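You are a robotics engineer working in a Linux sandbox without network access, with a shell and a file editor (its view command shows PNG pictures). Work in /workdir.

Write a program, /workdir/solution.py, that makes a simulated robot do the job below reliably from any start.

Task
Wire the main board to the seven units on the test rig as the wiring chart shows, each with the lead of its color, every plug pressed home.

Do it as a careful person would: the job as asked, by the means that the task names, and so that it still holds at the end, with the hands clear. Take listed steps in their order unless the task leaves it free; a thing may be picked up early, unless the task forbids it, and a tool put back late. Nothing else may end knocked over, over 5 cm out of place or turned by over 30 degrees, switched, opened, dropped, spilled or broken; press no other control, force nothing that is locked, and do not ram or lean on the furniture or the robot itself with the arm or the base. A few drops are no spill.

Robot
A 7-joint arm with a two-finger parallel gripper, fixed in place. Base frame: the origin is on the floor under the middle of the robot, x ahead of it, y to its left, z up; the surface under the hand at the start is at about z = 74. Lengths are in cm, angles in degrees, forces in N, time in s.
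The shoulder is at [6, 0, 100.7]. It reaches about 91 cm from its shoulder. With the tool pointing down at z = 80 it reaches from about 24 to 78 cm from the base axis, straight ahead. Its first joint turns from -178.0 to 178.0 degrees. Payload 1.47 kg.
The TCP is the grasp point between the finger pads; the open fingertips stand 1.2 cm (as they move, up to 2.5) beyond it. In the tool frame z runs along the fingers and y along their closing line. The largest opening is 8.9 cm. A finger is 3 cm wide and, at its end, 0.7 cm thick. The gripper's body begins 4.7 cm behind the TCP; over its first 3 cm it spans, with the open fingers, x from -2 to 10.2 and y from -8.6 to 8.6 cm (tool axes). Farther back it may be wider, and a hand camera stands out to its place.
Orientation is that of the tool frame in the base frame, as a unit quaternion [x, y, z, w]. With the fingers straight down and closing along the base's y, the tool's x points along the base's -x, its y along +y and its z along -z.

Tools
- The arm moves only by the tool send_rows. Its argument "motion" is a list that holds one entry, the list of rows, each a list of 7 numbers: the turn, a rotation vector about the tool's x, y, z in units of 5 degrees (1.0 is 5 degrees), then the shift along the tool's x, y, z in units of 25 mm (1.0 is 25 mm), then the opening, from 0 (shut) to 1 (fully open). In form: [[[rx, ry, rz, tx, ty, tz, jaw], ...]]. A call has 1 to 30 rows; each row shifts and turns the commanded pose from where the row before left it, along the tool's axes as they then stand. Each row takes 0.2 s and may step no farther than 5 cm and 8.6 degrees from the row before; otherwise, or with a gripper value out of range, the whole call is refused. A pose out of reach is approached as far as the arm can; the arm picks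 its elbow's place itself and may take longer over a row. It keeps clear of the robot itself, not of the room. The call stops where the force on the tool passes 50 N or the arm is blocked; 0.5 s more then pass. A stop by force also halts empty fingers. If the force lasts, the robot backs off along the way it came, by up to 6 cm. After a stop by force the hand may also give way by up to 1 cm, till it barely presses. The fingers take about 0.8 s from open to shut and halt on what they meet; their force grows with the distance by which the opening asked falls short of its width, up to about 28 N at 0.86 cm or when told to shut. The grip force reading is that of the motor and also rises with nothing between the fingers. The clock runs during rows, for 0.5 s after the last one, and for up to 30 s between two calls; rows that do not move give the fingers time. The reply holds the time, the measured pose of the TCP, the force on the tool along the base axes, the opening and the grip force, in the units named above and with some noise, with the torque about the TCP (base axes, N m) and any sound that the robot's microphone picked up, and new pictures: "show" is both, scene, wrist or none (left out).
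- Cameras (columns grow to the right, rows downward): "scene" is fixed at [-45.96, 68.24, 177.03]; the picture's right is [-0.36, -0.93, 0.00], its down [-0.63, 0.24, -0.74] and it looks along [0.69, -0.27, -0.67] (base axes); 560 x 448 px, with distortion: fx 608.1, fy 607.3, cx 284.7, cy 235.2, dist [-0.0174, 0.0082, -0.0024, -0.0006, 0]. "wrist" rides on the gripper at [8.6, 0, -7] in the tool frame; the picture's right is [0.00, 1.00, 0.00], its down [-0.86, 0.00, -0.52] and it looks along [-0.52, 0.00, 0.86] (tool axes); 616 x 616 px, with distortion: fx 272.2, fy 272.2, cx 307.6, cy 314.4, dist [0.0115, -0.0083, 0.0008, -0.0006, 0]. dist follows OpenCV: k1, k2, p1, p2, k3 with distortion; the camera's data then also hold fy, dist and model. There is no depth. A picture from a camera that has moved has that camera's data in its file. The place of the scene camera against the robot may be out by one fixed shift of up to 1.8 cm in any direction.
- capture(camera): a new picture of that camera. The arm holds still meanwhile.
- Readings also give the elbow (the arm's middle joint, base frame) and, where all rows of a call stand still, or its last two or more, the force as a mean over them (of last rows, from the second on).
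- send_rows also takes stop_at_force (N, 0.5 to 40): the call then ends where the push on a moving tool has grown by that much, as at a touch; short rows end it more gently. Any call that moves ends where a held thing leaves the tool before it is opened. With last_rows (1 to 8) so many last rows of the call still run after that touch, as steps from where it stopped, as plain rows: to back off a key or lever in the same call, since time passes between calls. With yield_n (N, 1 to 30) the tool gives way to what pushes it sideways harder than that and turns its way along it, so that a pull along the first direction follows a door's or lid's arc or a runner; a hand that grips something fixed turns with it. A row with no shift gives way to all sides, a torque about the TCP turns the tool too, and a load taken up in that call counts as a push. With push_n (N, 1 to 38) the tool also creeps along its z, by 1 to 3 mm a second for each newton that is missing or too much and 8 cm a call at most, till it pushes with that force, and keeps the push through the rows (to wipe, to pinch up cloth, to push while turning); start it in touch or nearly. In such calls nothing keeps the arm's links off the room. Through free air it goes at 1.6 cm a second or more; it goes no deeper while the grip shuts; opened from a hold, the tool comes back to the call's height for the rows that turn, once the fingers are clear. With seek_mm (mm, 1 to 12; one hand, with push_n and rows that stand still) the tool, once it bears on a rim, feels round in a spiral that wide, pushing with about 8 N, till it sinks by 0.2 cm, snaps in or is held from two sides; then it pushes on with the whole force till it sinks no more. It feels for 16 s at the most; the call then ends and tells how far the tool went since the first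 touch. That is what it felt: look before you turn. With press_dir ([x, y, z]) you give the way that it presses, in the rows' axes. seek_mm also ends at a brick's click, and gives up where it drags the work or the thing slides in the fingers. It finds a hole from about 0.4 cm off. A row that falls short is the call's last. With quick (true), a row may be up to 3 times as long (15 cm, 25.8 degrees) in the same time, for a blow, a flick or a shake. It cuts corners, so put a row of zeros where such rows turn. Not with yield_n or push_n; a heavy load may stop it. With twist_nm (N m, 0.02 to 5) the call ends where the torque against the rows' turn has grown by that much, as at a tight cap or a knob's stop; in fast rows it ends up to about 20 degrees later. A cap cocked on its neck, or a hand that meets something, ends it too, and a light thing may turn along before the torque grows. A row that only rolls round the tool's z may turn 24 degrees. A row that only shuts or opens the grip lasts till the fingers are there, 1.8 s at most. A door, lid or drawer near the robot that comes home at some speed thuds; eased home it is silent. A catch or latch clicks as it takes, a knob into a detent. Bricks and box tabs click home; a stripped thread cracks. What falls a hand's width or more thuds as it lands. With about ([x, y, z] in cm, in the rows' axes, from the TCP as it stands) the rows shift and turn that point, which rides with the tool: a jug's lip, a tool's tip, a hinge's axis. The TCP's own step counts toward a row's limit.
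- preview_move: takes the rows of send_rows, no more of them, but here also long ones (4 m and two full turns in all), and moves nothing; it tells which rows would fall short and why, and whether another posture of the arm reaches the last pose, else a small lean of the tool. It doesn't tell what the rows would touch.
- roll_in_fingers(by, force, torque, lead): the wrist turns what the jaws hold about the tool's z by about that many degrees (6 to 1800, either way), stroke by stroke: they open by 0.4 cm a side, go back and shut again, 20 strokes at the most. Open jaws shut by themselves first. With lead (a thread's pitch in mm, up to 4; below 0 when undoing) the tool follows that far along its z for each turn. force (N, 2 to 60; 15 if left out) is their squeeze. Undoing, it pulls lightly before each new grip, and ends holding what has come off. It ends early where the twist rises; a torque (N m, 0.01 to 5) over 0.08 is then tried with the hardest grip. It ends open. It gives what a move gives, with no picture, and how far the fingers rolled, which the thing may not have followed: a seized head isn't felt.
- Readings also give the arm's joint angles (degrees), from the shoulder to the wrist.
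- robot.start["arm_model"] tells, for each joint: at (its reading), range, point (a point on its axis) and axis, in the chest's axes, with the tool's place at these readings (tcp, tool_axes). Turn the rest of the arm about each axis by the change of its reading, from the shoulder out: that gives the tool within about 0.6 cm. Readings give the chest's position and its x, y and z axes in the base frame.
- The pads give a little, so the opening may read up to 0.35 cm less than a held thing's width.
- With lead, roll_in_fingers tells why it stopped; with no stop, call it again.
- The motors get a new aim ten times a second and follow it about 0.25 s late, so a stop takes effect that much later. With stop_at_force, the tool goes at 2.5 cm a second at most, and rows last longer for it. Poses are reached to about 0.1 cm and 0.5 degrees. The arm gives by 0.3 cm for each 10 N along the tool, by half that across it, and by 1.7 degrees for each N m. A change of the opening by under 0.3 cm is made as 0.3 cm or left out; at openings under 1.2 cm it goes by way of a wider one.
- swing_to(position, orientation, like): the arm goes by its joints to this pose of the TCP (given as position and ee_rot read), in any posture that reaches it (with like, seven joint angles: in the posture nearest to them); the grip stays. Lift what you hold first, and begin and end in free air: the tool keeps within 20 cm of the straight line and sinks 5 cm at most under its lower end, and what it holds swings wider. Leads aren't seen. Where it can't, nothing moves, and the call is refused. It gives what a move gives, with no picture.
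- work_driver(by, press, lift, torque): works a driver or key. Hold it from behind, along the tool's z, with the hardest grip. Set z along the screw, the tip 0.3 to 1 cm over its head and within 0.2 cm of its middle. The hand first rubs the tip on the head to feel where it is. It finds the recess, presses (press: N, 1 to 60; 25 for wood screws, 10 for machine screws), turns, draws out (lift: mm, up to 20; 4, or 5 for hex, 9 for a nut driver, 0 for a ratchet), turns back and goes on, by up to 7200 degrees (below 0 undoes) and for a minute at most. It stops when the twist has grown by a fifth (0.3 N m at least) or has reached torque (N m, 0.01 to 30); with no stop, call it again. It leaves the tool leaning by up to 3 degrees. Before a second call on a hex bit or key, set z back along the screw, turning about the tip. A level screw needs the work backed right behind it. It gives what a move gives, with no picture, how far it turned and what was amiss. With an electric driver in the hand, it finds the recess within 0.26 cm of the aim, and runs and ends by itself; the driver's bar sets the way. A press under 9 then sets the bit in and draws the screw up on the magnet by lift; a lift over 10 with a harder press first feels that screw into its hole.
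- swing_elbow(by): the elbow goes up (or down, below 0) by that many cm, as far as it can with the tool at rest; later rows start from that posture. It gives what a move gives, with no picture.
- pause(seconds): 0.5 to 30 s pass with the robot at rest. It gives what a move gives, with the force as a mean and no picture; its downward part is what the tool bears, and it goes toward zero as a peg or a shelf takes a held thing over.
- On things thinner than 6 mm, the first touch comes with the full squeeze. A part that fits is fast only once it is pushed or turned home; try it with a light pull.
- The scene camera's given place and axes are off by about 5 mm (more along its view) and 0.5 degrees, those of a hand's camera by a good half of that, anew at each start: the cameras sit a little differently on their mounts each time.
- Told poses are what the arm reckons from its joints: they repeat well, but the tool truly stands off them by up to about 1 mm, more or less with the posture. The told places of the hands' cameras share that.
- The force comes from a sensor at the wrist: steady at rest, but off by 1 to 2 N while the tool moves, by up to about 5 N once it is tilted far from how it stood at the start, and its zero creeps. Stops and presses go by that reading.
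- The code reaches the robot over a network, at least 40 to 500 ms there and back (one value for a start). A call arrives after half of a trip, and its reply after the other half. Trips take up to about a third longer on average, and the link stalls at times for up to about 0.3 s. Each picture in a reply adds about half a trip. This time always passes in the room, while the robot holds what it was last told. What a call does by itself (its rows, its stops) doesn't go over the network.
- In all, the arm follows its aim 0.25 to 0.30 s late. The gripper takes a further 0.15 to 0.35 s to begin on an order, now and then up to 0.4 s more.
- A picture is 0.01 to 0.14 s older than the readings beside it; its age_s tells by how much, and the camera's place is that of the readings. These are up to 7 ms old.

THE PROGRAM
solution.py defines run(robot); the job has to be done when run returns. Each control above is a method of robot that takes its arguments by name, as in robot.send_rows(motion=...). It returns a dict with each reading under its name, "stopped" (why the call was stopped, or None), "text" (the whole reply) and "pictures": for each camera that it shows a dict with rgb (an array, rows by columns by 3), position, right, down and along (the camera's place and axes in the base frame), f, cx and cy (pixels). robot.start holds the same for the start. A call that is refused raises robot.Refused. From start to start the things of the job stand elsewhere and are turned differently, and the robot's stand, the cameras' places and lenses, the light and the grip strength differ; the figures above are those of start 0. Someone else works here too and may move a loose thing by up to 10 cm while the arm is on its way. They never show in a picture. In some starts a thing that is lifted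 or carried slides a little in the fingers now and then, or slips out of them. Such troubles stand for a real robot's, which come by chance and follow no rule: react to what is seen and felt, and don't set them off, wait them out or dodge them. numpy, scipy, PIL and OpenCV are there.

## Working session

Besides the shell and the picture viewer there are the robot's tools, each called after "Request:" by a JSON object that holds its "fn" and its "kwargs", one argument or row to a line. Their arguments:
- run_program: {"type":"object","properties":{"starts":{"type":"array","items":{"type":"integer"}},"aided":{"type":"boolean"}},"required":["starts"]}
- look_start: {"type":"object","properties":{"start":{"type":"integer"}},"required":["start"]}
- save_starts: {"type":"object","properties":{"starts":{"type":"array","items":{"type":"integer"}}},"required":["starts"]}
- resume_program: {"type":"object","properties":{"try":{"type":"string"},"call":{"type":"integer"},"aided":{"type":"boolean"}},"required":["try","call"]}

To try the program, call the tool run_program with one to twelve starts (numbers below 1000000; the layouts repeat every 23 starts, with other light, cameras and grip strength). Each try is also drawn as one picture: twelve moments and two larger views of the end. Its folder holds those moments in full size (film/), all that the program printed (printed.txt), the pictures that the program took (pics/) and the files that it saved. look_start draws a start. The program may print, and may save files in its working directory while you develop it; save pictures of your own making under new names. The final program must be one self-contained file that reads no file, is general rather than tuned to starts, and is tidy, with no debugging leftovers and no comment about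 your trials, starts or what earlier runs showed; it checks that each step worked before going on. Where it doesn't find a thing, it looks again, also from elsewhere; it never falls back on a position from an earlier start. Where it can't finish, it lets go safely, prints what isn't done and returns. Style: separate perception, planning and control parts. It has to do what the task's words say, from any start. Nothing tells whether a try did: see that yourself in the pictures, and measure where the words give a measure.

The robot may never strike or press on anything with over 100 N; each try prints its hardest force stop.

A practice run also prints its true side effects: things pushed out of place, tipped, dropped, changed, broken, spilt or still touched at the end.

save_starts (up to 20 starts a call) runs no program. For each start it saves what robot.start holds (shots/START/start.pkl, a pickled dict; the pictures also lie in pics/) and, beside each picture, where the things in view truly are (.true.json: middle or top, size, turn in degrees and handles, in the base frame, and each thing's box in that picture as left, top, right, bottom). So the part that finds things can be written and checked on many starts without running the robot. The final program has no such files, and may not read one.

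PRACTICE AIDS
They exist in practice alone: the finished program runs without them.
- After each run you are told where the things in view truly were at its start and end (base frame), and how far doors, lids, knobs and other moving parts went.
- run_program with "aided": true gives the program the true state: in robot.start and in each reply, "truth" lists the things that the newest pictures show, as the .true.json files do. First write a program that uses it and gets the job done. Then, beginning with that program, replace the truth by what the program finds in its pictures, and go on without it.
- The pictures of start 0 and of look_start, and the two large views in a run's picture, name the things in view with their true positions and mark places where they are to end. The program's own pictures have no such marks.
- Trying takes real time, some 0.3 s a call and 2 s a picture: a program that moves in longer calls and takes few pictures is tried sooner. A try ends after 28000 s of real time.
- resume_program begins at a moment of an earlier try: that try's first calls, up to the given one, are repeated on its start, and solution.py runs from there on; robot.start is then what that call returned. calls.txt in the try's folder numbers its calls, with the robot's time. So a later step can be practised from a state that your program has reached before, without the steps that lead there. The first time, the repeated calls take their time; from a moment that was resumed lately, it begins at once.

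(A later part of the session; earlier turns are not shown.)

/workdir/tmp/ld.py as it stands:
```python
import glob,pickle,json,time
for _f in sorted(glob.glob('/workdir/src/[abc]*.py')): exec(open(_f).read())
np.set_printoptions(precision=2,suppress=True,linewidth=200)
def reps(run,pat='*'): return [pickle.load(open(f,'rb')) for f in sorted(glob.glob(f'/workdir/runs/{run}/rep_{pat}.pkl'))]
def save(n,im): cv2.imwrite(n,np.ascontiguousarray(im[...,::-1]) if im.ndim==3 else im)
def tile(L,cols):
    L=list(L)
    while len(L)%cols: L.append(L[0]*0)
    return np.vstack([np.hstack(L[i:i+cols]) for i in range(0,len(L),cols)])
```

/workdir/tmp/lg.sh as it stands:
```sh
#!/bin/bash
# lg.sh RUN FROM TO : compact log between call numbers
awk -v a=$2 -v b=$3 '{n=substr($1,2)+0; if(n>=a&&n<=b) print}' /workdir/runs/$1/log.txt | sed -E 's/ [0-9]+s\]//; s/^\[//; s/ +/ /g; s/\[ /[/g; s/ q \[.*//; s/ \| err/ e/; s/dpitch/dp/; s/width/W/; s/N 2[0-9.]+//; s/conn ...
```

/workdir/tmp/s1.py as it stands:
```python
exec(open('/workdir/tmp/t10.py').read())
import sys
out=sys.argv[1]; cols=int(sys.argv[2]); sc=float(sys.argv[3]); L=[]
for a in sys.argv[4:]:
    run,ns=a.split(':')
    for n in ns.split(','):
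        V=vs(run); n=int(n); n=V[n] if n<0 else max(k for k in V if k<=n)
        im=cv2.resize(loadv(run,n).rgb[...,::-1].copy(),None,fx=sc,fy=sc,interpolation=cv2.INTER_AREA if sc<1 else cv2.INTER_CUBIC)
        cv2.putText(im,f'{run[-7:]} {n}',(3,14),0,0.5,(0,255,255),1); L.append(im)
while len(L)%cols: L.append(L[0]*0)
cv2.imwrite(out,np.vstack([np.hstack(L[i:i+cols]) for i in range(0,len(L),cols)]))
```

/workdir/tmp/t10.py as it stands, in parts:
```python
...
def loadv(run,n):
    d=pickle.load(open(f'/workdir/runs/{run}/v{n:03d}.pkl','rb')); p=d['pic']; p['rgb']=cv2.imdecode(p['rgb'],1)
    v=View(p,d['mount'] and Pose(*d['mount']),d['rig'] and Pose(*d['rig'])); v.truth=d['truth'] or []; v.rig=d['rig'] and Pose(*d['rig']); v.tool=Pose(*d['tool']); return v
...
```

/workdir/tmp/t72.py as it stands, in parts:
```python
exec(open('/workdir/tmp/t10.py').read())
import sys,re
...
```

```bash
cd /workdir; cat tmp/t70.py; python tmp/t70.py 021_start{0..11} 2>&1 | cut -c1-220
```

```text
import re,glob,sys
for f in sorted(glob.glob('/workdir/runs/01[5789]*/log.txt')+glob.glob('/workdir/runs/02*/log.txt')):
    L=[l.split('] ',1)[1].strip() for l in open(f) if l.startswith('[') and '] ' in l]
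    st=None
    for t in L:
        if t.startswith('== connect_board'): st='A'; col=t.split()[2]; pick=side=None
        elif t.startswith('inspect') and 'NONE' not in t and st:
            n=[float(x) for x in re.findall(r'-?\d+\.?\d*',t.split('|')[0])]
            if st=='A': pick=n
            elif st=='B':
                if col in('purple','white','green'): print(col[:2],f.split('/')[3][1:],'pick %4.0f %4.0f h%5.0f'%(pick[0],pick[1],pick[3]),'lean',lean,'side %4d'%side,'tail %4.0f %4.0f h%5.0f dip %3.0f roll %4.0f'%(n[0],n[1],n[3],n[4],n[5]),'EDGE' if 45<n[5]%180<135 else '')
                st=None
        elif t.startswith('grasped') and st=='A': lean=t.split()[2]
        elif t.startswith('carried') and st=='A': side=int(t.split()[2])
        elif t.startswith('HOME') and st=='A': st='B'
pu 15_start0 pick   36   11 h   85 lean 68 side  180 tail   17  -10 h  -45 dip  17 roll   -0 
wh 15_start0 pick  -29   11 h   89 lean 68 side    0 tail   10    7 h  121 dip  17 roll   25 
wh 15_start0 pick  -13  -14 h  177 lean 68 side    0 tail  -11   -9 h -109 dip  38 roll  180 
gr 15_start0 pick  -13  -14 h -179 lean 68 side    0 tail  -12  -12 h -135 dip  27 roll   -2 
pu 15_start1 pick   43   20 h   83 lean 68 side  180 tail    9  -16 h  -90 dip   8 roll    2 
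wh 15_start1 pick  -27   15 h   84 lean 68 side    0 tail  -12  -13 h -102 dip  22 roll    8 
gr 15_start1 pick  -47  -14 h  -98 lean 68 side    0 tail   -5   -8 h   -2 dip   8 roll   -4 
gr 15_start1 pick   13  -17 h  -21 lean 68 side    0 tail   -7   -9 h  -31 dip  18 roll  -83 EDGE
pu 15_start10 pick   44   18 h   72 lean 68 side  180 tail   10  -12 h  -94 dip  13 roll   90 EDGE
wh 15_start10 pick  -26   21 h   87 lean 50 side    0 tail  -10  -13 h  -99 dip  27 roll    7 
gr 15_start10 pick  -41   17 h   78 lean 67 side    0 tail   -5  -14 h  -85 dip  17 roll -179 
pu 15_start11 pick   35   13 h   90 lean 68 side  180 tail    9  -12 h -102 dip  26 roll  106 EDGE
wh 15_start11 pick   15  -14 h    1 lean 68 side    0 tail   -7  -10 h  -45 dip   2 roll  105 EDGE
gr 15_start11 pick   15  -14 h   -3 lean 68 side    0 tail   -6  -13 h  -61 dip  20 roll   87 EDGE
pu 15_start2 pick   46   14 h   75 lean 68 side  180 tail   16  -10 h  -52 dip  16 roll    2 
wh 15_start2 pick  -25  -12 h  -80 lean 56 side    0 tail  -16  -10 h -135 dip  21 roll   -7 
gr 15_start2 pick  -44   21 h   69 lean 68 side    0 tail   -4  -15 h  -80 dip  21 roll -177 
wh 15_start3 pick  -30   10 h  105 lean 56 side    0 tail  -10  -14 h  -94 dip  21 roll    7 
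gr 15_start3 pick  -13  -14 h -176 lean 68 side    0 tail  -11  -13 h -122 dip  28 roll  180 
pu 15_start4 pick   36   19 h   96 lean 68 side  180 tail   12  -13 h  -80 dip -39 roll   81 EDGE
wh 15_start4 pick  -27   17 h   80 lean 68 side    0 tail  -13  -12 h -105 dip  25 roll   -8 
gr 15_start4 pick   15  -11 h    7 lean 68 side    0 tail   -7  -12 h  -67 dip  20 roll   87 EDGE
pu 15_start5 pick   39   12 h   90 lean 68 side  180 tail   10  -12 h  -96 dip  15 roll   91 EDGE
wh 15_start5 pick  -28   18 h   91 lean 63 side    0 tail  -11  -13 h  -96 dip  20 roll    7 
gr 15_start5 pick  -49  -17 h  -99 lean 50 side    0 tail  -10  -14 h -117 dip  20 roll  179 
wh 15_start6 pick  -29   13 h   97 lean 62 side    0 tail  -10  -14 h  -91 dip  19 roll    5 
gr 15_start6 pick  -13  -14 h -177 lean 68 side    0 tail  -12  -12 h -128 dip  18 roll  179 
pu 15_start6 pick   12  -21 h  -48 lean 68 side  180 tail   13   -9 h -106 dip  23 roll  -99 EDGE
pu 15_start7 pick   39   14 h   94 lean 68 side  180 tail   10  -12 h  -95 dip  29 roll  128 EDGE
wh 15_start7 pick  -30   16 h  103 lean 62 side    0 tail  -10  -14 h  -93 dip  15 roll    9 
gr 15_start7 pick  -48   18 h   88 lean 68 side    0 tail   -3  -13 h  -67 dip  19 roll   53 EDGE
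pu 15_start8 pick   41   12 h   82 lean 68 side  180 tail   17   -9 h  -40 dip  17 roll    1 
wh 15_start8 pick  -28   13 h   99 lean 56 side    0 tail   10    7 h  122 dip  18 roll   19 
wh 15_start8 pick  -13  -14 h  176 lean 68 side    0 tail  -13  -12 h -118 dip  13 roll   -9 
pu 15_start8 pick  -13  -14 h  173 lean 68 side  180 tail   12  -12 h   25 dip  27 roll    2 
gr 15_start8 pick  -13  -14 h -176 lean 68 side    0 tail  -10  -10 h  -94 dip  33 roll -119 EDGE
pu 15_start8 pick  -10  -14 h -150 lean 50 side  180 tail    1   -9 h  -10 dip  13 roll   88 EDGE
pu 15_start9 pick   38   18 h   90 lean 68 side  180 tail   13  -11 h  -77 dip  20 roll  -83 EDGE
wh 15_start9 pick  -13  -14 h -177 lean 68 side    0 tail  -15  -12 h -131 dip  27 roll   -6 
gr 15_start9 pick  -13  -13 h -119 lean 50 side  270 tail   -3   -9 h  -75 dip  19 roll   87 EDGE
pu 17_start0 pick   36   11 h   85 lean 68 side  180 tail   14  -10 h  -80 dip  18 roll  -89 EDGE
pu 17_start1 pick   43   20 h   83 lean 68 side  180 tail   11  -12 h  -94 dip  12 roll  -89 EDGE
pu 17_start8 pick   41   12 h   82 lean 68 side  180 tail   11  -12 h  -95 dip  11 roll  -90 EDGE
pu 19_start0 pick   36   11 h   85 lean 68 side  180 tail   10  -15 h  -82 dip  18 roll    4 
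wh 19_start0 pick  -29   11 h   89 lean 68 side    0 tail   -9  -14 h  -88 dip  26 roll    7 
gr 19_start0 pick  -13  -14 h -177 lean 68 side    0 tail  -11  -12 h -128 dip  28 roll  179 
pu 19_start1 pick   43   20 h   83 lean 68 side  180 tail    9  -12 h -102 dip  12 roll  -88 EDGE
wh 19_start1 pick  -27   15 h   84 lean 68 side    0 tail   -8  -14 h  -81 dip  25 roll   -7 
gr 19_start1 pick  -48   13 h   93 lean 68 side    0 tail   -4  -12 h  -66 dip  25 roll -107 EDGE
pu 19_start10 pick   44   18 h   72 lean 68 side  180 tail    9  -14 h  -92 dip  32 roll  128 EDGE
wh 19_start10 pick  -26   21 h   86 lean 50 side    0 tail   -9  -15 h  -97 dip  27 roll   -7 
gr 19_start10 pick  -41   17 h   81 lean 68 side    0 tail   -6  -14 h -117 dip  41 roll  178 
pu 19_start11 pick   35   13 h   90 lean 68 side  180 tail    8  -12 h -102 dip  11 roll   91 EDGE
wh 19_start11 pick   15  -11 h    6 lean 68 side    0 tail  -12  -12 h -115 dip  81 roll   13 
gr 19_start11 pick  -43   12 h   94 lean 68 side    0 tail   -4  -13 h  -74 dip  29 roll   45 
pu 19_start2 pick   46   14 h   75 lean 68 side  180 tail   10  -12 h  -96 dip  12 roll   89 EDGE
wh 19_start2 pick   15  -11 h    7 lean 62 side    0 tail  -11  -12 h -138 dip  88 roll  -15 
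gr 19_start2 pick  -44   21 h   69 lean 68 side    0 tail  -10  -12 h -113 dip  17 roll    1 
wh 19_start3 pick  -30   10 h  105 lean 56 side    0 tail  -10  -14 h  -90 dip  20 roll    7 
gr 19_start3 pick  -13  -14 h -176 lean 68 side    0 tail  -10  -11 h -127 dip  43 roll -178 
pu 19_start3 pick   15  -10 h    8 lean 68 side  180 tail   14   -9 h -101 dip  24 roll   92 EDGE
pu 19_start4 pick   36   19 h   96 lean 68 side  180 tail   10  -15 h  -86 dip  10 roll    2 
wh 19_start4 pick  -30  -12 h  -94 lean 50 side    0 tail  -13  -14 h -114 dip  25 roll   -6 
gr 19_start4 pick   15  -12 h    5 lean 68 side    0 tail   -8  -12 h  -92 dip  85 roll   34 
pu 19_start5 pick   39   12 h   90 lean 68 side  180 tail    9  -12 h -102 dip  21 roll  -89 EDGE
wh 19_start5 pick  -28   18 h   90 lean 62 side    0 tail   -9  -14 h  -85 dip  20 roll  169 
gr 19_start5 pick  -13  -14 h -177 lean 68 side    0 tail  -12  -12 h -133 dip  26 roll  179 
pu 19_start5 pick   12  -12 h  -36 lean 68 side    0 tail  -15  -11 h  -57 dip   4 roll  137 
wh 19_start6 pick  -29   13 h   97 lean 62 side    0 tail   -9  -14 h  -85 dip  17 roll   -6 
gr 19_start6 pick  -13  -14 h -177 lean 56 side    0 tail  -12  -12 h -129 dip  19 roll  174 
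pu 19_start6 pick   15  -10 h    8 lean 68 side  180 tail   13  -11 h  -66 dip  80 roll  163 
pu 19_start7 pick   39   14 h   94 lean 68 side  180 tail    8  -13 h -102 dip  11 roll   93 EDGE
wh 19_start7 pick  -30   16 h  103 lean 62 side    0 tail   -9  -14 h  -87 dip  18 roll  171 
gr 19_start7 pick  -48   18 h   88 lean 68 side    0 tail   -4  -12 h  -72 dip  15 roll  -90 EDGE
pu 19_start8 pick   41   12 h   82 lean 68 side  180 tail    9  -12 h -100 dip  11 roll  -88 EDGE
wh 19_start8 pick  -28   13 h   99 lean 62 side    0 tail   -8  -14 h  -83 dip  17 roll  175 
gr 19_start8 pick  -13  -14 h -176 lean 68 side    0 tail  -12  -12 h -134 dip  23 roll   -1 
pu 19_start9 pick   38   18 h   90 lean 68 side  180 tail    9  -12 h -103 dip  12 roll   92 EDGE
wh 19_start9 pick   15  -12 h    4 lean 68 side    0 tail  -11  -12 h -110 dip  82 roll   16 
gr 19_start9 pick  -40   21 h   84 lean 68 side    0 tail   -4  -13 h  -67 dip  20 roll   89 EDGE
gr 20_start0 pick  -13  -14 h -177 lean 68 side    0 tail   -9   -9 h  -88 dip  20 roll   86 EDGE
gr 20_start3 pick  -36   21 h   99 lean 68 side  180 tail   22   -9 h  -95 dip   4 roll   93 EDGE
gr 20_start5 pick  -49  -17 h  -99 lean 50 side  180 tail   23   -9 h  -84 dip  18 roll  168 
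gr 20_start5 pick  -16  -12 h    6 lean 68 side    0 tail    1  -13 h  137 dip  -0 roll    0 
gr 20_start8 pick  -13  -14 h -176 lean 68 side    0 tail  -12  -12 h -128 dip  15 roll -178 
gr 21_start0 pick  -13  -14 h -177 lean 68 side    0 tail  -10   -8 h  -93 dip  25 roll   81 EDGE
pu 21_start0 pick   36   11 h   85 lean 68 side  180 tail    9  -12 h -100 dip  11 roll   93 EDGE
wh 21_start0 pick  -29   11 h   89 lean 68 side  180 tail   20   -9 h  -96 dip   8 roll   93 EDGE
gr 21_start1 pick  -48   13 h   93 lean 68 side    0 tail   -5  -14 h  -82 dip  20 roll    1 
pu 21_start1 pick   43   20 h   83 lean 68 side  180 tail    9  -12 h -106 dip  13 roll   91 EDGE
wh 21_start1 pick  -27   15 h   84 lean 68 side  180 tail   20   -8 h  -89 dip  16 roll -103 EDGE
gr 21_start10 pick  -41   17 h   79 lean 68 side    0 tail  -10  -12 h -113 dip  15 roll    4 
pu 21_start10 pick   44   18 h   72 lean 68 side  180 tail   10  -11 h -103 dip  19 roll   92 EDGE
wh 21_start10 pick  -23   20 h   84 lean 56 side  180 tail   16  -11 h -109 dip  17 roll   95 EDGE
gr 21_start11 pick   15  -13 h    0 lean 68 side    0 tail   -8  -10 h  -67 dip  22 roll   89 EDGE
pu 21_start11 pick   35   13 h   91 lean 68 side  180 tail    8  -12 h -106 dip  13 roll   92 EDGE
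wh 21_start11 pick   15  -11 h    7 lean 68 side  180 tail   18   -9 h  135 dip  61 roll   -5 
gr 21_start2 pick  -44   21 h   69 lean 68 side    0 tail  -11  -11 h -115 dip  18 roll -176 
pu 21_start2 pick   46   14 h   75 lean 68 side  180 tail   10  -11 h -100 dip  16 roll   88 EDGE
wh 21_start2 pick  -25  -12 h  -79 lean 62 side  180 tail   20  -12 h  -73 dip  -0 roll    0 
gr 21_start3 pick  -36   21 h   99 lean 68 side    0 tail   -5  -14 h  -82 dip  11 roll  176 
pu 21_start3 pick   40   16 h   84 lean 68 side  180 tail    8  -12 h -105 dip  14 roll   94 EDGE
wh 21_start3 pick  -30   10 h  105 lean 56 side  180 tail   19   -9 h  -98 dip  -1 roll   94 EDGE
gr 21_start4 pick  -13  -14 h -177 lean 62 side    0 tail  -12  -12 h -126 dip  16 roll  178 
pu 21_start4 pick   36   19 h   97 lean 68 side  180 tail   10  -10 h -104 dip  22 roll   92 EDGE
wh 21_start4 pick  -30  -12 h  -94 lean 56 side  180 tail   21  -11 h  -68 dip  -0 roll    0 
gr 21_start5 pick  -13  -14 h -177 lean 68 side    0 tail  -12  -12 h -129 dip  17 roll -180 
pu 21_start5 pick   15  -10 h    9 lean 68 side  180 tail   11  -10 h  116 dip  70 roll  169 
pu 21_start5 pick  -12  -14 h  127 lean 68 side  -90 tail    4   -8 h -143 dip  22 roll   67 EDGE
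wh 21_start5 pick  -28   18 h   90 lean 62 side  180 tail   14  -13 h -111 dip   1 roll   94 EDGE
gr 21_start6 pick  -13  -14 h -177 lean 62 side    0 tail  -10   -9 h  -90 dip  15 roll   87 EDGE
pu 21_start6 pick   15  -10 h    9 lean 68 side  180 tail   11   -9 h  126 dip  70 roll  167 
wh 21_start6 pick  -25  -15 h  -80 lean 62 side  180 tail   18   -9 h -100 dip   4 roll   93 EDGE
gr 21_start7 pick  -48   18 h   88 lean 68 side    0 tail   -4  -14 h  -81 dip  17 roll  175 
pu 21_start7 pick   39   14 h   94 lean 68 side  180 tail    8  -12 h -105 dip   9 roll   92 EDGE
wh 21_start7 pick  -30   16 h  103 lean 62 side  180 tail   19   -8 h  -89 dip   5 roll  -99 EDGE
gr 21_start8 pick  -48   21 h   96 lean 68 side    0 tail   -5  -14 h  -81 dip  10 roll  180 
pu 21_start8 pick   41   12 h   82 lean 68 side  180 tail    9  -12 h -105 dip  18 roll   91 EDGE
wh 21_start8 pick  -28   13 h   99 lean 62 side  180 tail   20   -9 h  -91 dip   9 roll   97 EDGE
wh 21_start8 pick  -13  -14 h -177 lean 68 side  180 tail   13   -8 h -163 dip  -0 roll    0 
gr 21_start9 pick  -13  -14 h -175 lean 68 side    0 tail   -9   -8 h  -92 dip  21 roll   83 EDGE
pu 21_start9 pick   38   18 h   90 lean 68 side  180 tail    8  -12 h -105 dip  14 roll   93 EDGE
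wh 21_start9 pick   15  -11 h    6 lean 68 side  180 tail   19  -10 h -136 dip  24 roll   63 EDGE
```

```bash
cd /workdir; tmp/lg.sh 021_start8 170 640 150 | grep -v " press "; tmp/lg.sh 021_start8 900 1030 190 | grep -v " press "
```

```text
170 grasped lean 51 w 1.2 open 2.8 tipx -1.19 W 1.2  e [-0.11 -0.01 0.09] dp -6
172 carried side -90 w 1.2 e [-0.05 0.11 0.12] dp -6
189 HOME off [-0.05 -0.04 -0.1 ]
197 scan (36, 6) red:(34,-17)(34,12) yellow:(27,-9)(29,20)
197 == board white
201 inspect white [-28.3 13.4 0.5] [99. -0. 0.] h 0.0 e [0. -0.01 0.1 ] dp 0
210 grasped lean 62 w 1.8 open 3.4 tipx -0.53 W 1.8  e [-0. 0.01 0.09] dp 0
214 carried side 180 w 1.8 e [0.1 -0.08 0.13] dp 0
229 HOME off [0.02 0.05 -0.09]
234 == other_end white
240 inspect white [20.1 -8.6 1.8] [-91. 9. 97.] h 0.7 e [0.12 0.45 -0.18] dp 15
247 grasped lean 47 w 1.2 open 2.8 tipx -0.37 W 1.28  e [-0.58 0.15 -0.01] dp 6
249 carried side -90 w 1.24 e [-0.77 -0.04 0.01] dp -4
459 SETBACK peck the plug did not go into its socket w 1.2
466 == other_end white
472 inspect white [19.2 -8.7 1. ] [-112. -7. 85.] h 0.0 e [0.12 -0.01 -0.03] dp 12
472 no grip
472 no grip
472 SETBACK other_end the free white plug cannot be taken w 2.8
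474 == other_end white
479 inspect white [19.2 -8.7 1. ] [-113. -5. 85.] h 0.0 e [0.12 -0.04 -0.01] dp 10
479 no grip
479 == start_over white
490 clasp moved [0.01 0.03 -0.02] [-0.2 0.4 0.1] [1.0, -0.3, 0.7]
490 took seated white 4 lean 50 w 1.8 open 2.7 tipx -0.37 side 180 W 1.8
490 == lay_down white
491 > heard pop F [1.0, -0.1, 0.9] w 1.8
493 carried side 180 w 1.8 e [0.17 0.01 0.04] dp 2
513 check puJ q0.8 h0.02(0.0/2) puU q0.7 h0.08(0.1/5) grJ q0.8 h0.07 grU q0.9 h-0.15 | proud [] out [0, 1, 3, 4, 6, 7, 8, 9, 10, 12]
517 scan (-36, 6) blue:(-39,15)(-40,-13) orange:(-32,19)(-31,-10)
517 == board white
522 inspect white [-12.9 -13.5 1. ] [-177. 22. 5.] h 0.0 e [-0.04 0.09 0.07] dp 3
528 grasped lean 68 w 1.8 open 3.4 tipx -0.82 W 1.8  e [-0.05 0.09 0.04] dp 3
531 carried side 180 w 1.8 e [0.11 -0.04 0.07] dp -3
547 HOME off [0.08 0.03 0.01]
551 == other_end white
557 inspect white [13.2 -8. 0.5] [-163. -0. 0.] h 0.0 e [0.3 -0.18 0.06] dp 0
557 no grip
567 SETBACK grasp the fingers did not close squarely on the white plug w 0.28
570 == other_end white
576 inspect white [13.4 -8.3 0.9] [-164. -2. 86.] h 0.0 e [0.05 -0. 0.08] dp 2
576 no grip
585 grasped lean 20 w 1.2 open 1.7 tipx 0.13 W 1.24  e [-0. 0.06 0.07] dp 2
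585 == lay_down white
587 carried side 243 w 1.24 e [-0.04 -0.07 0.1 ] dp 2
590 == other_end white
596 inspect white [-1.4 -12.1 1. ] [-167. 4. 96.] h 0.0 e [0.09 0.13 0. ] dp -4
605 grasped lean 53 w 1.2 open 2.8 tipx -0.72 W 1.2  e [-0.12 0.08 0.04] dp -3
607 carried side -90 w 1.2 e [-0.08 -0.03 0.09] dp -3
622 HOME off [-0.03 0.05 -0.12]
627 == board yellow
633 inspect yellow [28.7 19.8 0.6] [85. -0. 0.] h 0.0 e [0. -0.04 0.01] dp 0
920 holds True
920 IN off [0.08 0. -0.2 ]
938 HOME off [0.1 0.03 0.18]
942 == other_end orange
948 inspect orange [-7. -11.7 1. ] [-116. 19. 90.] h 0.0 
954 grasped lean 57 w 1.4 open 3.0 tipx -0.88 W 1.4  
956 carried side -90 w 1.4 
974 HOME off [0. -0.03 0.07]
997 check blJ q0.8 h-0.08(0.0/4) blU q0.8 h-0.29(0.0/3) reJ q0.8 h-0.06(0.0/1) reU q0.7 h-0.22(0.0/3) puJ q0.8 h-0.05(0.0/2) puU q0.6 h0.03(0.1/5) yeJ q0.8 h-0.11(0.0/0) yeU q0.5 h0.03(0.0/2
997 == other_end white
1016 inspect white NONE [18. -13. 1.]
```

```bash
cd /workdir; grep -h "\] check" runs/021_start*/log.txt | sed -E 's/.*\] check //' | awk 'length>150' | sed -E 's/ h-?[0-9.]+//g; s/\([^)]*\)//g' | cut -c1-250; grep "^\[997" runs/021_start8/log.txt | head -1; python tmp/s1.py tmp/a.png 3 0.8 021_start8:983,985,989,993,997,1001
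```

```text
reJ q0.6 puJ q0.6 puU q0.5 yeJ q0.8 yeU q0.1 whJ q0.2 whU q0.0 grJ q0.6 grU q0.8 | proud [] out [0, 6, 7, 8, 9, 12]
blJ q0.8 blU q0.6 reJ q0.9 reU q0.8 puJ q0.8 puU q0.6 yeJ q0.8 yeU q0.3 whJ q0.1 whU q0.2 grJ q0.8 grU q0.5 orJ q0.8 orU q0.6 | proud [] out []
blJ q0.8 blU q0.8 reJ q0.8 reU q0.7 puJ q0.8 puU q0.6 yeJ q0.9 yeU q0.5 whJ q0.1 whU q0.3 grJ q0.8 grU q0.5 orJ q0.7 orU q0.8 | proud [] out []
blJ q0.9 blU q0.6 reJ q0.9 reU q0.8 puJ q0.8 puU q0.6 yeJ q0.9 yeU q0.4 whJ q0.3 whU q0.3 grJ q0.8 grU q0.7 orJ q0.9 orU q0.7 | proud [9] out []
blJ q0.9 blU q0.5 reJ q0.9 reU q0.8 puJ q0.8 puU q0.6 yeJ q0.9 yeU q0.2 whJ q0.3 whU q0.5 grJ q0.7 grU q0.7 orJ q0.9 orU q0.8 | proud [] out []
blJ q0.9 blU q0.8 reJ q0.9 reU q0.9 puJ q0.8 puU q0.6 yeJ q0.9 yeU q-0.2 whJ q0.4 whU q0.6 grJ q0.7 grU q0.7 orJ q0.9 orU q0.9 | proud [] out [10]
blJ q0.8 blU q0.6 reJ q0.9 reU q0.7 puJ q0.8 puU q0.4 yeJ q0.8 yeU q0.1 whJ q0.1 whU q0.6 grJ q0.8 grU q0.6 orJ q0.6 orU q0.7 | proud [] out []
blJ q0.8 blU q0.8 reJ q0.8 reU q0.7 puJ q0.7 puU q0.5 yeJ q0.8 yeU q0.5 whJ q0.2 whU q0.3 grJ q0.8 grU q0.8 orJ q0.9 orU q0.4 | proud [] out []
blJ q0.8 blU q0.8 reJ q0.9 reU q0.8 puJ q0.6 puU q0.3 yeJ q0.8 yeU q0.5 whJ q0.2 whU q0.5 grJ q0.8 grU q0.5 orJ q0.9 orU q0.8 | proud [10] out []
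blJ q0.8 blU q0.8 reJ q0.9 reU q0.8 puJ q0.7 puU q0.6 yeJ q0.9 yeU q0.1 whJ q0.2 whU q0.4 grJ q0.9 grU q0.5 orJ q0.9 orU q0.8 | proud [10] out []
blJ q0.8 blU q0.8 reJ q0.9 reU q0.8 puJ q0.6 puU q0.4 yeJ q0.8 yeU q0.3 whJ q0.2 whU q0.4 grJ q0.8 grU q0.5 orJ q0.9 orU q0.8 | proud [10] out []
blJ q0.8 blU q0.8 reJ q0.9 reU q0.8 puJ q0.7 puU q0.5 yeJ q0.8 yeU q0.3 whJ q0.2 whU q0.4 grJ q0.8 grU q0.5 orJ q0.9 orU q0.8 | proud [] out []
blJ q0.8 blU q0.7 reJ q0.8 reU q0.7 puJ q0.8 puU q0.7 yeJ q0.8 yeU q0.3 whJ q0.1 whU q0.3 grJ q0.8 grU q0.6 orJ q0.8 orU q0.4 | proud [2] out []
blJ q0.8 blU q0.7 reJ q0.8 reU q0.7 puJ q0.8 puU q0.7 yeJ q0.8 yeU q0.3 whJ q0.1 whU q0.4 grJ q0.8 grU q0.6 orJ q0.8 orU q0.4 | proud [10] out []
blJ q0.8 blU q0.7 reJ q0.9 reU q0.7 puJ q0.9 puU q0.7 yeJ q0.8 yeU q0.3 whJ q0.1 whU q0.3 grJ q0.8 grU q0.6 orJ q0.8 orU q0.4 | proud [2, 10] out []
blJ q0.8 blU q0.7 reJ q0.8 reU q0.7 puJ q0.8 puU q0.7 yeJ q0.8 yeU q0.3 whJ q0.1 whU q0.4 grJ q0.8 grU q0.6 orJ q0.8 orU q0.4 | proud [] out []
blJ q0.9 blU q0.8 reJ q0.9 reU q0.7 puJ q0.5 puU q0.6 yeJ q0.8 yeU q0.2 whJ q0.2 whU q0.4 grJ q0.8 grU q0.9 orJ q0.8 orU q0.6 | proud [1] out []
blJ q0.9 blU q0.6 reJ q0.9 reU q0.7 puJ q0.4 puU q0.5 yeJ q0.8 yeU q0.2 whJ q0.2 whU q0.5 grJ q0.7 grU q0.8 orJ q0.8 orU q0.6 | proud [1, 5, 12] out []
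blJ q0.9 blU q0.7 reJ q0.6 reU q0.7 puJ q0.5 puU q0.6 yeJ q0.8 yeU q0.2 whJ q0.3 whU q0.5 grJ q-0.3 grU q0.8 orJ q0.8 orU q0.7 | proud [] out [5]
blJ q0.8 blU q0.8 reJ q0.8 reU q0.7 puJ q0.8 puU q0.6 yeJ q0.8 yeU q0.5 whJ q0.2 whU q-0.0 grJ q0.7 grU q0.7 orJ q0.6 orU q0.8 | proud [] out [9]
puJ q0.8 puU q0.6 whJ q0.1 whU q0.5 grJ q0.8 grU q0.8 | proud [] out [0, 1, 3, 4, 6, 7, 8, 10, 12]
[997 1883s] check blJ q0.8 h-0.08(0.0/4) blU q0.8 h-0.29(0.0/3) reJ q0.8 h-0.06(0.0/1) reU q0.7 h-0.22(0.0/3) puJ q0.8 h-0.05(0.0/2) puU q0.6 h0.03(0.1/5) yeJ q0.8 h-0.11(0.0/0) yeU q0.5 h0.03(0.0/2) whJ q0.2 h-0.14(0.0/3) whU q-0.0 h0.15(0.1/5) grJ q0.7 h0.02 grU q0.7 h-0.19 orJ q0.6 h-0.06 orU q0.8 h-0.10 | proud [] out [9]
```

View /workdir/tmp/a.png

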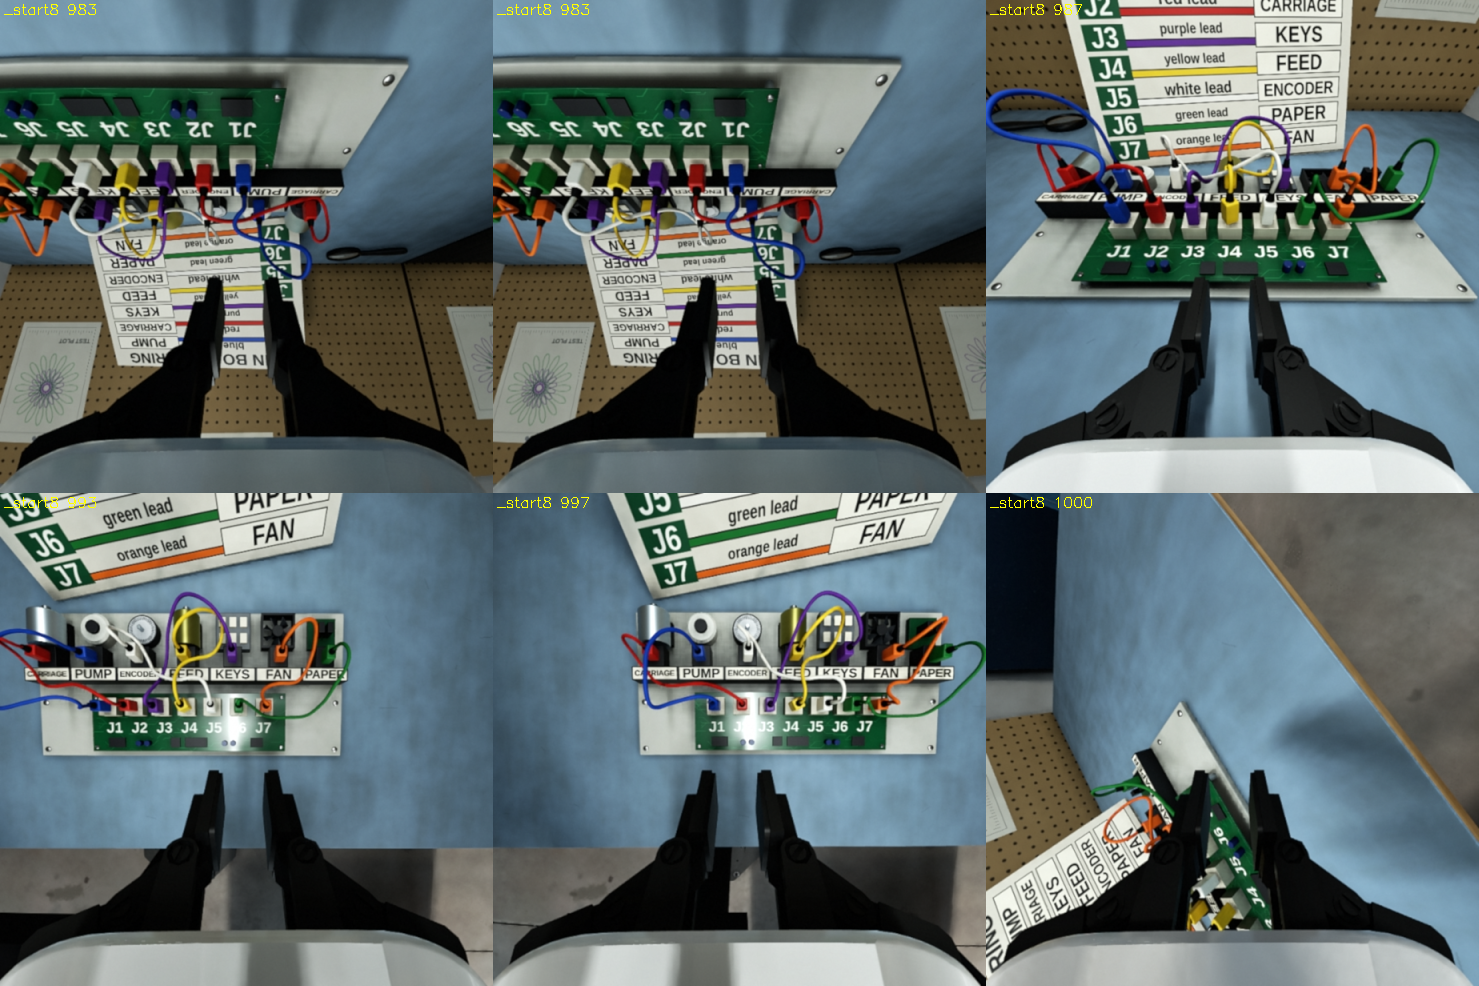

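```bash
cd /workdir; tmp/lg.sh 021_start9 195 470 200 | cut -c1-200; echo; tmp/lg.sh 021_start10 265 480 230
```

```text
201 scan (36, 6) red:(35,13) yellow:(31,22)(28,-7)
201 == board white
207 inspect white [-21.6 -12.6 0.4] [-60. -0. 0.] h 0.0 e [0. 0.08 0.02] dp 0
213 grasped lean 20 w 1.8 open 3.4 tipx -0.38 W 1.79  e [-0. 0.13 0.17] dp 0
213 == lay_down white
217 carried side 180 w 1.79 e [-0. -0.03 0.15] dp 0
222 scan (-36, 6) blue:(-30,21)(-37,-7c) orange:(-37,-16)(-36,13)b1.9
222 == board white
224 scan (0, -10) yellow:(31,22)(29,-7) white:(-13,-13)(15,-11)
229 inspect white [15.2 -11. 0.4] [6. -0. 0.] h 0.0 e [0. -0. -0.05] dp 0
235 grasped lean 68 w 1.8 open 3.4 tipx -0.38 W 1.79  e [0. -0.01 -0.03] dp 0
238 carried side 180 w 1.79 e [-0.01 -0.06 -0. ] dp -1
254 press 0.84/-0 0.65/2 0.58/4 0.47/7 0.37/9 0.30/13 0.25/16 -0.15/13snap -0.16/17 -0.17/20
254 HOME off [0.01 0.06 0.14]
258 == other_end white
264 inspect white [19.4 -9.5 1.3] [-136. 24. 63.] h 0.0 e [0.11 -0.66 0.12] dp 51
270 SETBACK grasp the white plug is not where it was w 2.81
273 == other_end white
288 inspect white NONE [19. -9. 1.]
300 inspect white NONE [18. -13. 1.]
321 inspect white NONE [-8. -13. 1.]
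339 inspect white NONE [-5. 3. 3.]
347 inspect white [15.2 -8.6 0.9] [166. 21. 8.] h 0.0 e [-0.07 0.07 0.08] dp 3
357 grasped lean 58 w 1.8 open 3.4 tipx -0.42 W 1.89  e [-0. -0.02 0.22] dp -9
359 carried side 180 w 1.89 e [-0.1 -0.14 0.26] dp -13
360 > heard pop F [0.0, -0.2, 0.3] w 1.89
371 press 1.11/-0 0.89/2 0.88/5 0.86/11 0.85/14 0.86/18
380 press 1.04/0 0.88/3 0.87/7 0.86/10 0.85/13 0.83/17
388 press 1.05/0 1.00/5 0.99/9 0.99/12 0.98/16
397 press 1.10/-0 0.92/2 0.91/6 0.90/11 0.89/14 0.88/17
406 press 0.97/-0 0.88/1 0.80/5 0.78/10 0.77/14 0.76/17
415 press 1.00/-0 0.93/3 0.92/6 0.92/11 0.91/14 0.89/17
430 press 1.09/0 0.82/1 0.81/4 0.79/9 0.78/13 0.75/15 0.68/18 0.27/18 -0.20/14snap -0.21/16 -0.26/19 -0.33/22
430 HOME off [0.48 0.05 0.31]
433 HOOK [-13.2 6.9 14.5] [1.78 -1.92 -4.34] [1.84 -1.13 -1.2 ]
453 check puJ q0.8 h0.01(0.0/0) puU q0.6 h0.03(0.1/3) whJ q0.1 h-1.19 whU q0.5 h0.14(0.1/5) grJ q0.8 h0.06 grU q0.8 h-0.19 | proud [] out [0, 1, 3, 4, 6, 7, 8, 10, 12]
453 == other_end white
469 inspect white NONE [8. -13. 1.]

272 scan (36, 6) red:(35,20)(32,-8) yellow:(26,-17)(30,11)
272 == board white
276 inspect white [-26. 20.7 1. ] [87. -4. 25.] h 0.0 e [-0.33 0.23 -0.13] dp 4
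276 no grip
283 inspect white [-26.4 -7.9 0.6] [-89. -0. 0.] h 0.0 e [0. -0.05 0.06] dp 0
292 grasped lean 56 w 1.8 open 3.4 tipx -0.38 W 1.81  e [-0. -0.05 0.07] dp 0
296 carried side 180 w 1.81 e [0.08 -0.04 0.18] dp -1
306 press 1.11/0 1.05/6 1.04/11 1.01/19
313 press 1.15/0 0.99/6 0.97/12 0.95/18
320 press 1.04/0 1.00/5 1.03/14 0.96/19
327 press 1.06/0 0.96/3 0.95/9 0.90/16
334 press 1.10/0 0.94/2 0.94/13 0.92/17
341 press 1.10/-0 0.93/2 0.92/8 0.87/16
349 press 1.15/0 0.89/0 0.89/8 0.88/15 0.84/19
357 press 1.16/-0 0.83/0 0.83/6 0.81/14 0.77/18
367 press 1.23/0 0.96/1 0.96/6 0.92/14 0.81/17 0.80/21 0.72/22r-4
382 SETBACK press the arm was stopped: stopped in row 4: the force on the tool passed its limit at 50 N (the readings are from after the stop); the commanded pose is now the measured one w 1.81
395 scan (-36, 6) blue:(-39,25)(-40,-4) white:(-23,20)(-26,-8) orange:(-36,-13)(-32,15)
395 == board white
397 scan (-36, 6) blue:(-40,-4)(-39,25) white:(-23,20)(-26,-8) orange:(-36,-13)(-32,15)
401 inspect white [-22.8 20. 0.9] [84. 5. -10.] h 0.0 e [-0.18 0.06 -0.12] dp 1
410 grasped lean 56 w 1.8 open 3.4 tipx -0.34 W 1.84  e [-0.17 -0.04 -0.15] dp 1
414 carried side 180 w 1.84 e [-0.14 0.03 -0.1 ] dp -4
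430 press 0.85/-0 0.73/3 0.62/5 0.58/10 0.54/15 0.29/14 -0.14/11snap -0.15/15 -0.23/20 -0.36/23
430 HOME off [0.27 -0.13 0.32]
435 == other_end white
441 inspect white [16.1 -10.6 1.3] [-109. 17. 95.] h 0.0 e [-0.05 0.02 0.15] dp -2
450 grasped lean 56 w 1.2 open 2.8 tipx -1.11 W 1.23  e [-0.04 -0.05 0.05] dp -4
450 SETBACK carry the arm finds no way on with the plug w 1.23
453 == other_end white
459 inspect white [16.1 -10.6 1.3] [-109. 18. 92.] h 0.0 e [-0.02 -0. 0.15] dp -3
468 grasped lean 57 w 1.2 open 2.8 tipx -1.12 W 1.2  e [-0.01 0.02 0.1 ] dp -3
470 carried side -90 w 1.2 e [-0.05 -0.02 0.03] dp -3
```

```bash
cd /workdir; cat > tmp/t80.py <<'EOF'
# montage of the hover pictures (after carry) for a colour/end, labelled with the outcome
exec(open('/workdir/tmp/t10.py').read())
import sys,re
runs=sys.argv[1]; want=sys.argv[2].split(','); L=[]
for f in sorted(glob.glob(f'/workdir/runs/{runs}/log.txt')):
    run=f.split('/')[3]; cur=None; n0=None; first=None; cnt=0
    for l in open(f):
        if not l.startswith('[') or '] ' not in l: continue
        n=int(l[1:].split()[0]); t=l.split('] ',1)[1].strip()
        if t.startswith('== connect'): cur=t.split()[2][:2]+('A' if 'board' in t else 'B'); n0=None
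        elif t.startswith('== lay'): cur=None
        elif t.startswith('carried') and cur in want: n0=n; first=None; cnt=0
        elif t.startswith('press') and n0:
            cnt+=1
            if first is None: first=next((x.split('/')[0] for x in t.split()[1:] if float(re.match(r'-?\d+',x.split('/')[1])[0])>2.5),'')
        elif n0 and (t.startswith('HOME') or t.startswith('IN') or t.startswith('SETBACK')):
            im=loadv(run,n0).rgb[...,::-1][20:500,110:510].copy(); im=cv2.resize(im,None,fx=0.62,fy=0.62,interpolation=cv2.INTER_AREA)
            cv2.putText(im,f'{run[9:]} {cur} {t[:4]} x{cnt} {first}',(3,14),0,0.5,(0,0,255) if t[0]!='H' else (0,255,255),2); L.append(im); n0=None
while len(L)%6: L.append(L[0]*0)
cv2.imwrite('/workdir/tmp/a.png',np.vstack([np.hstack(L[i:i+6]) for i in range(0,len(L),6)]))
EOF
python tmp/t80.py '021*' orB,blB
```

```text
(no output)
```

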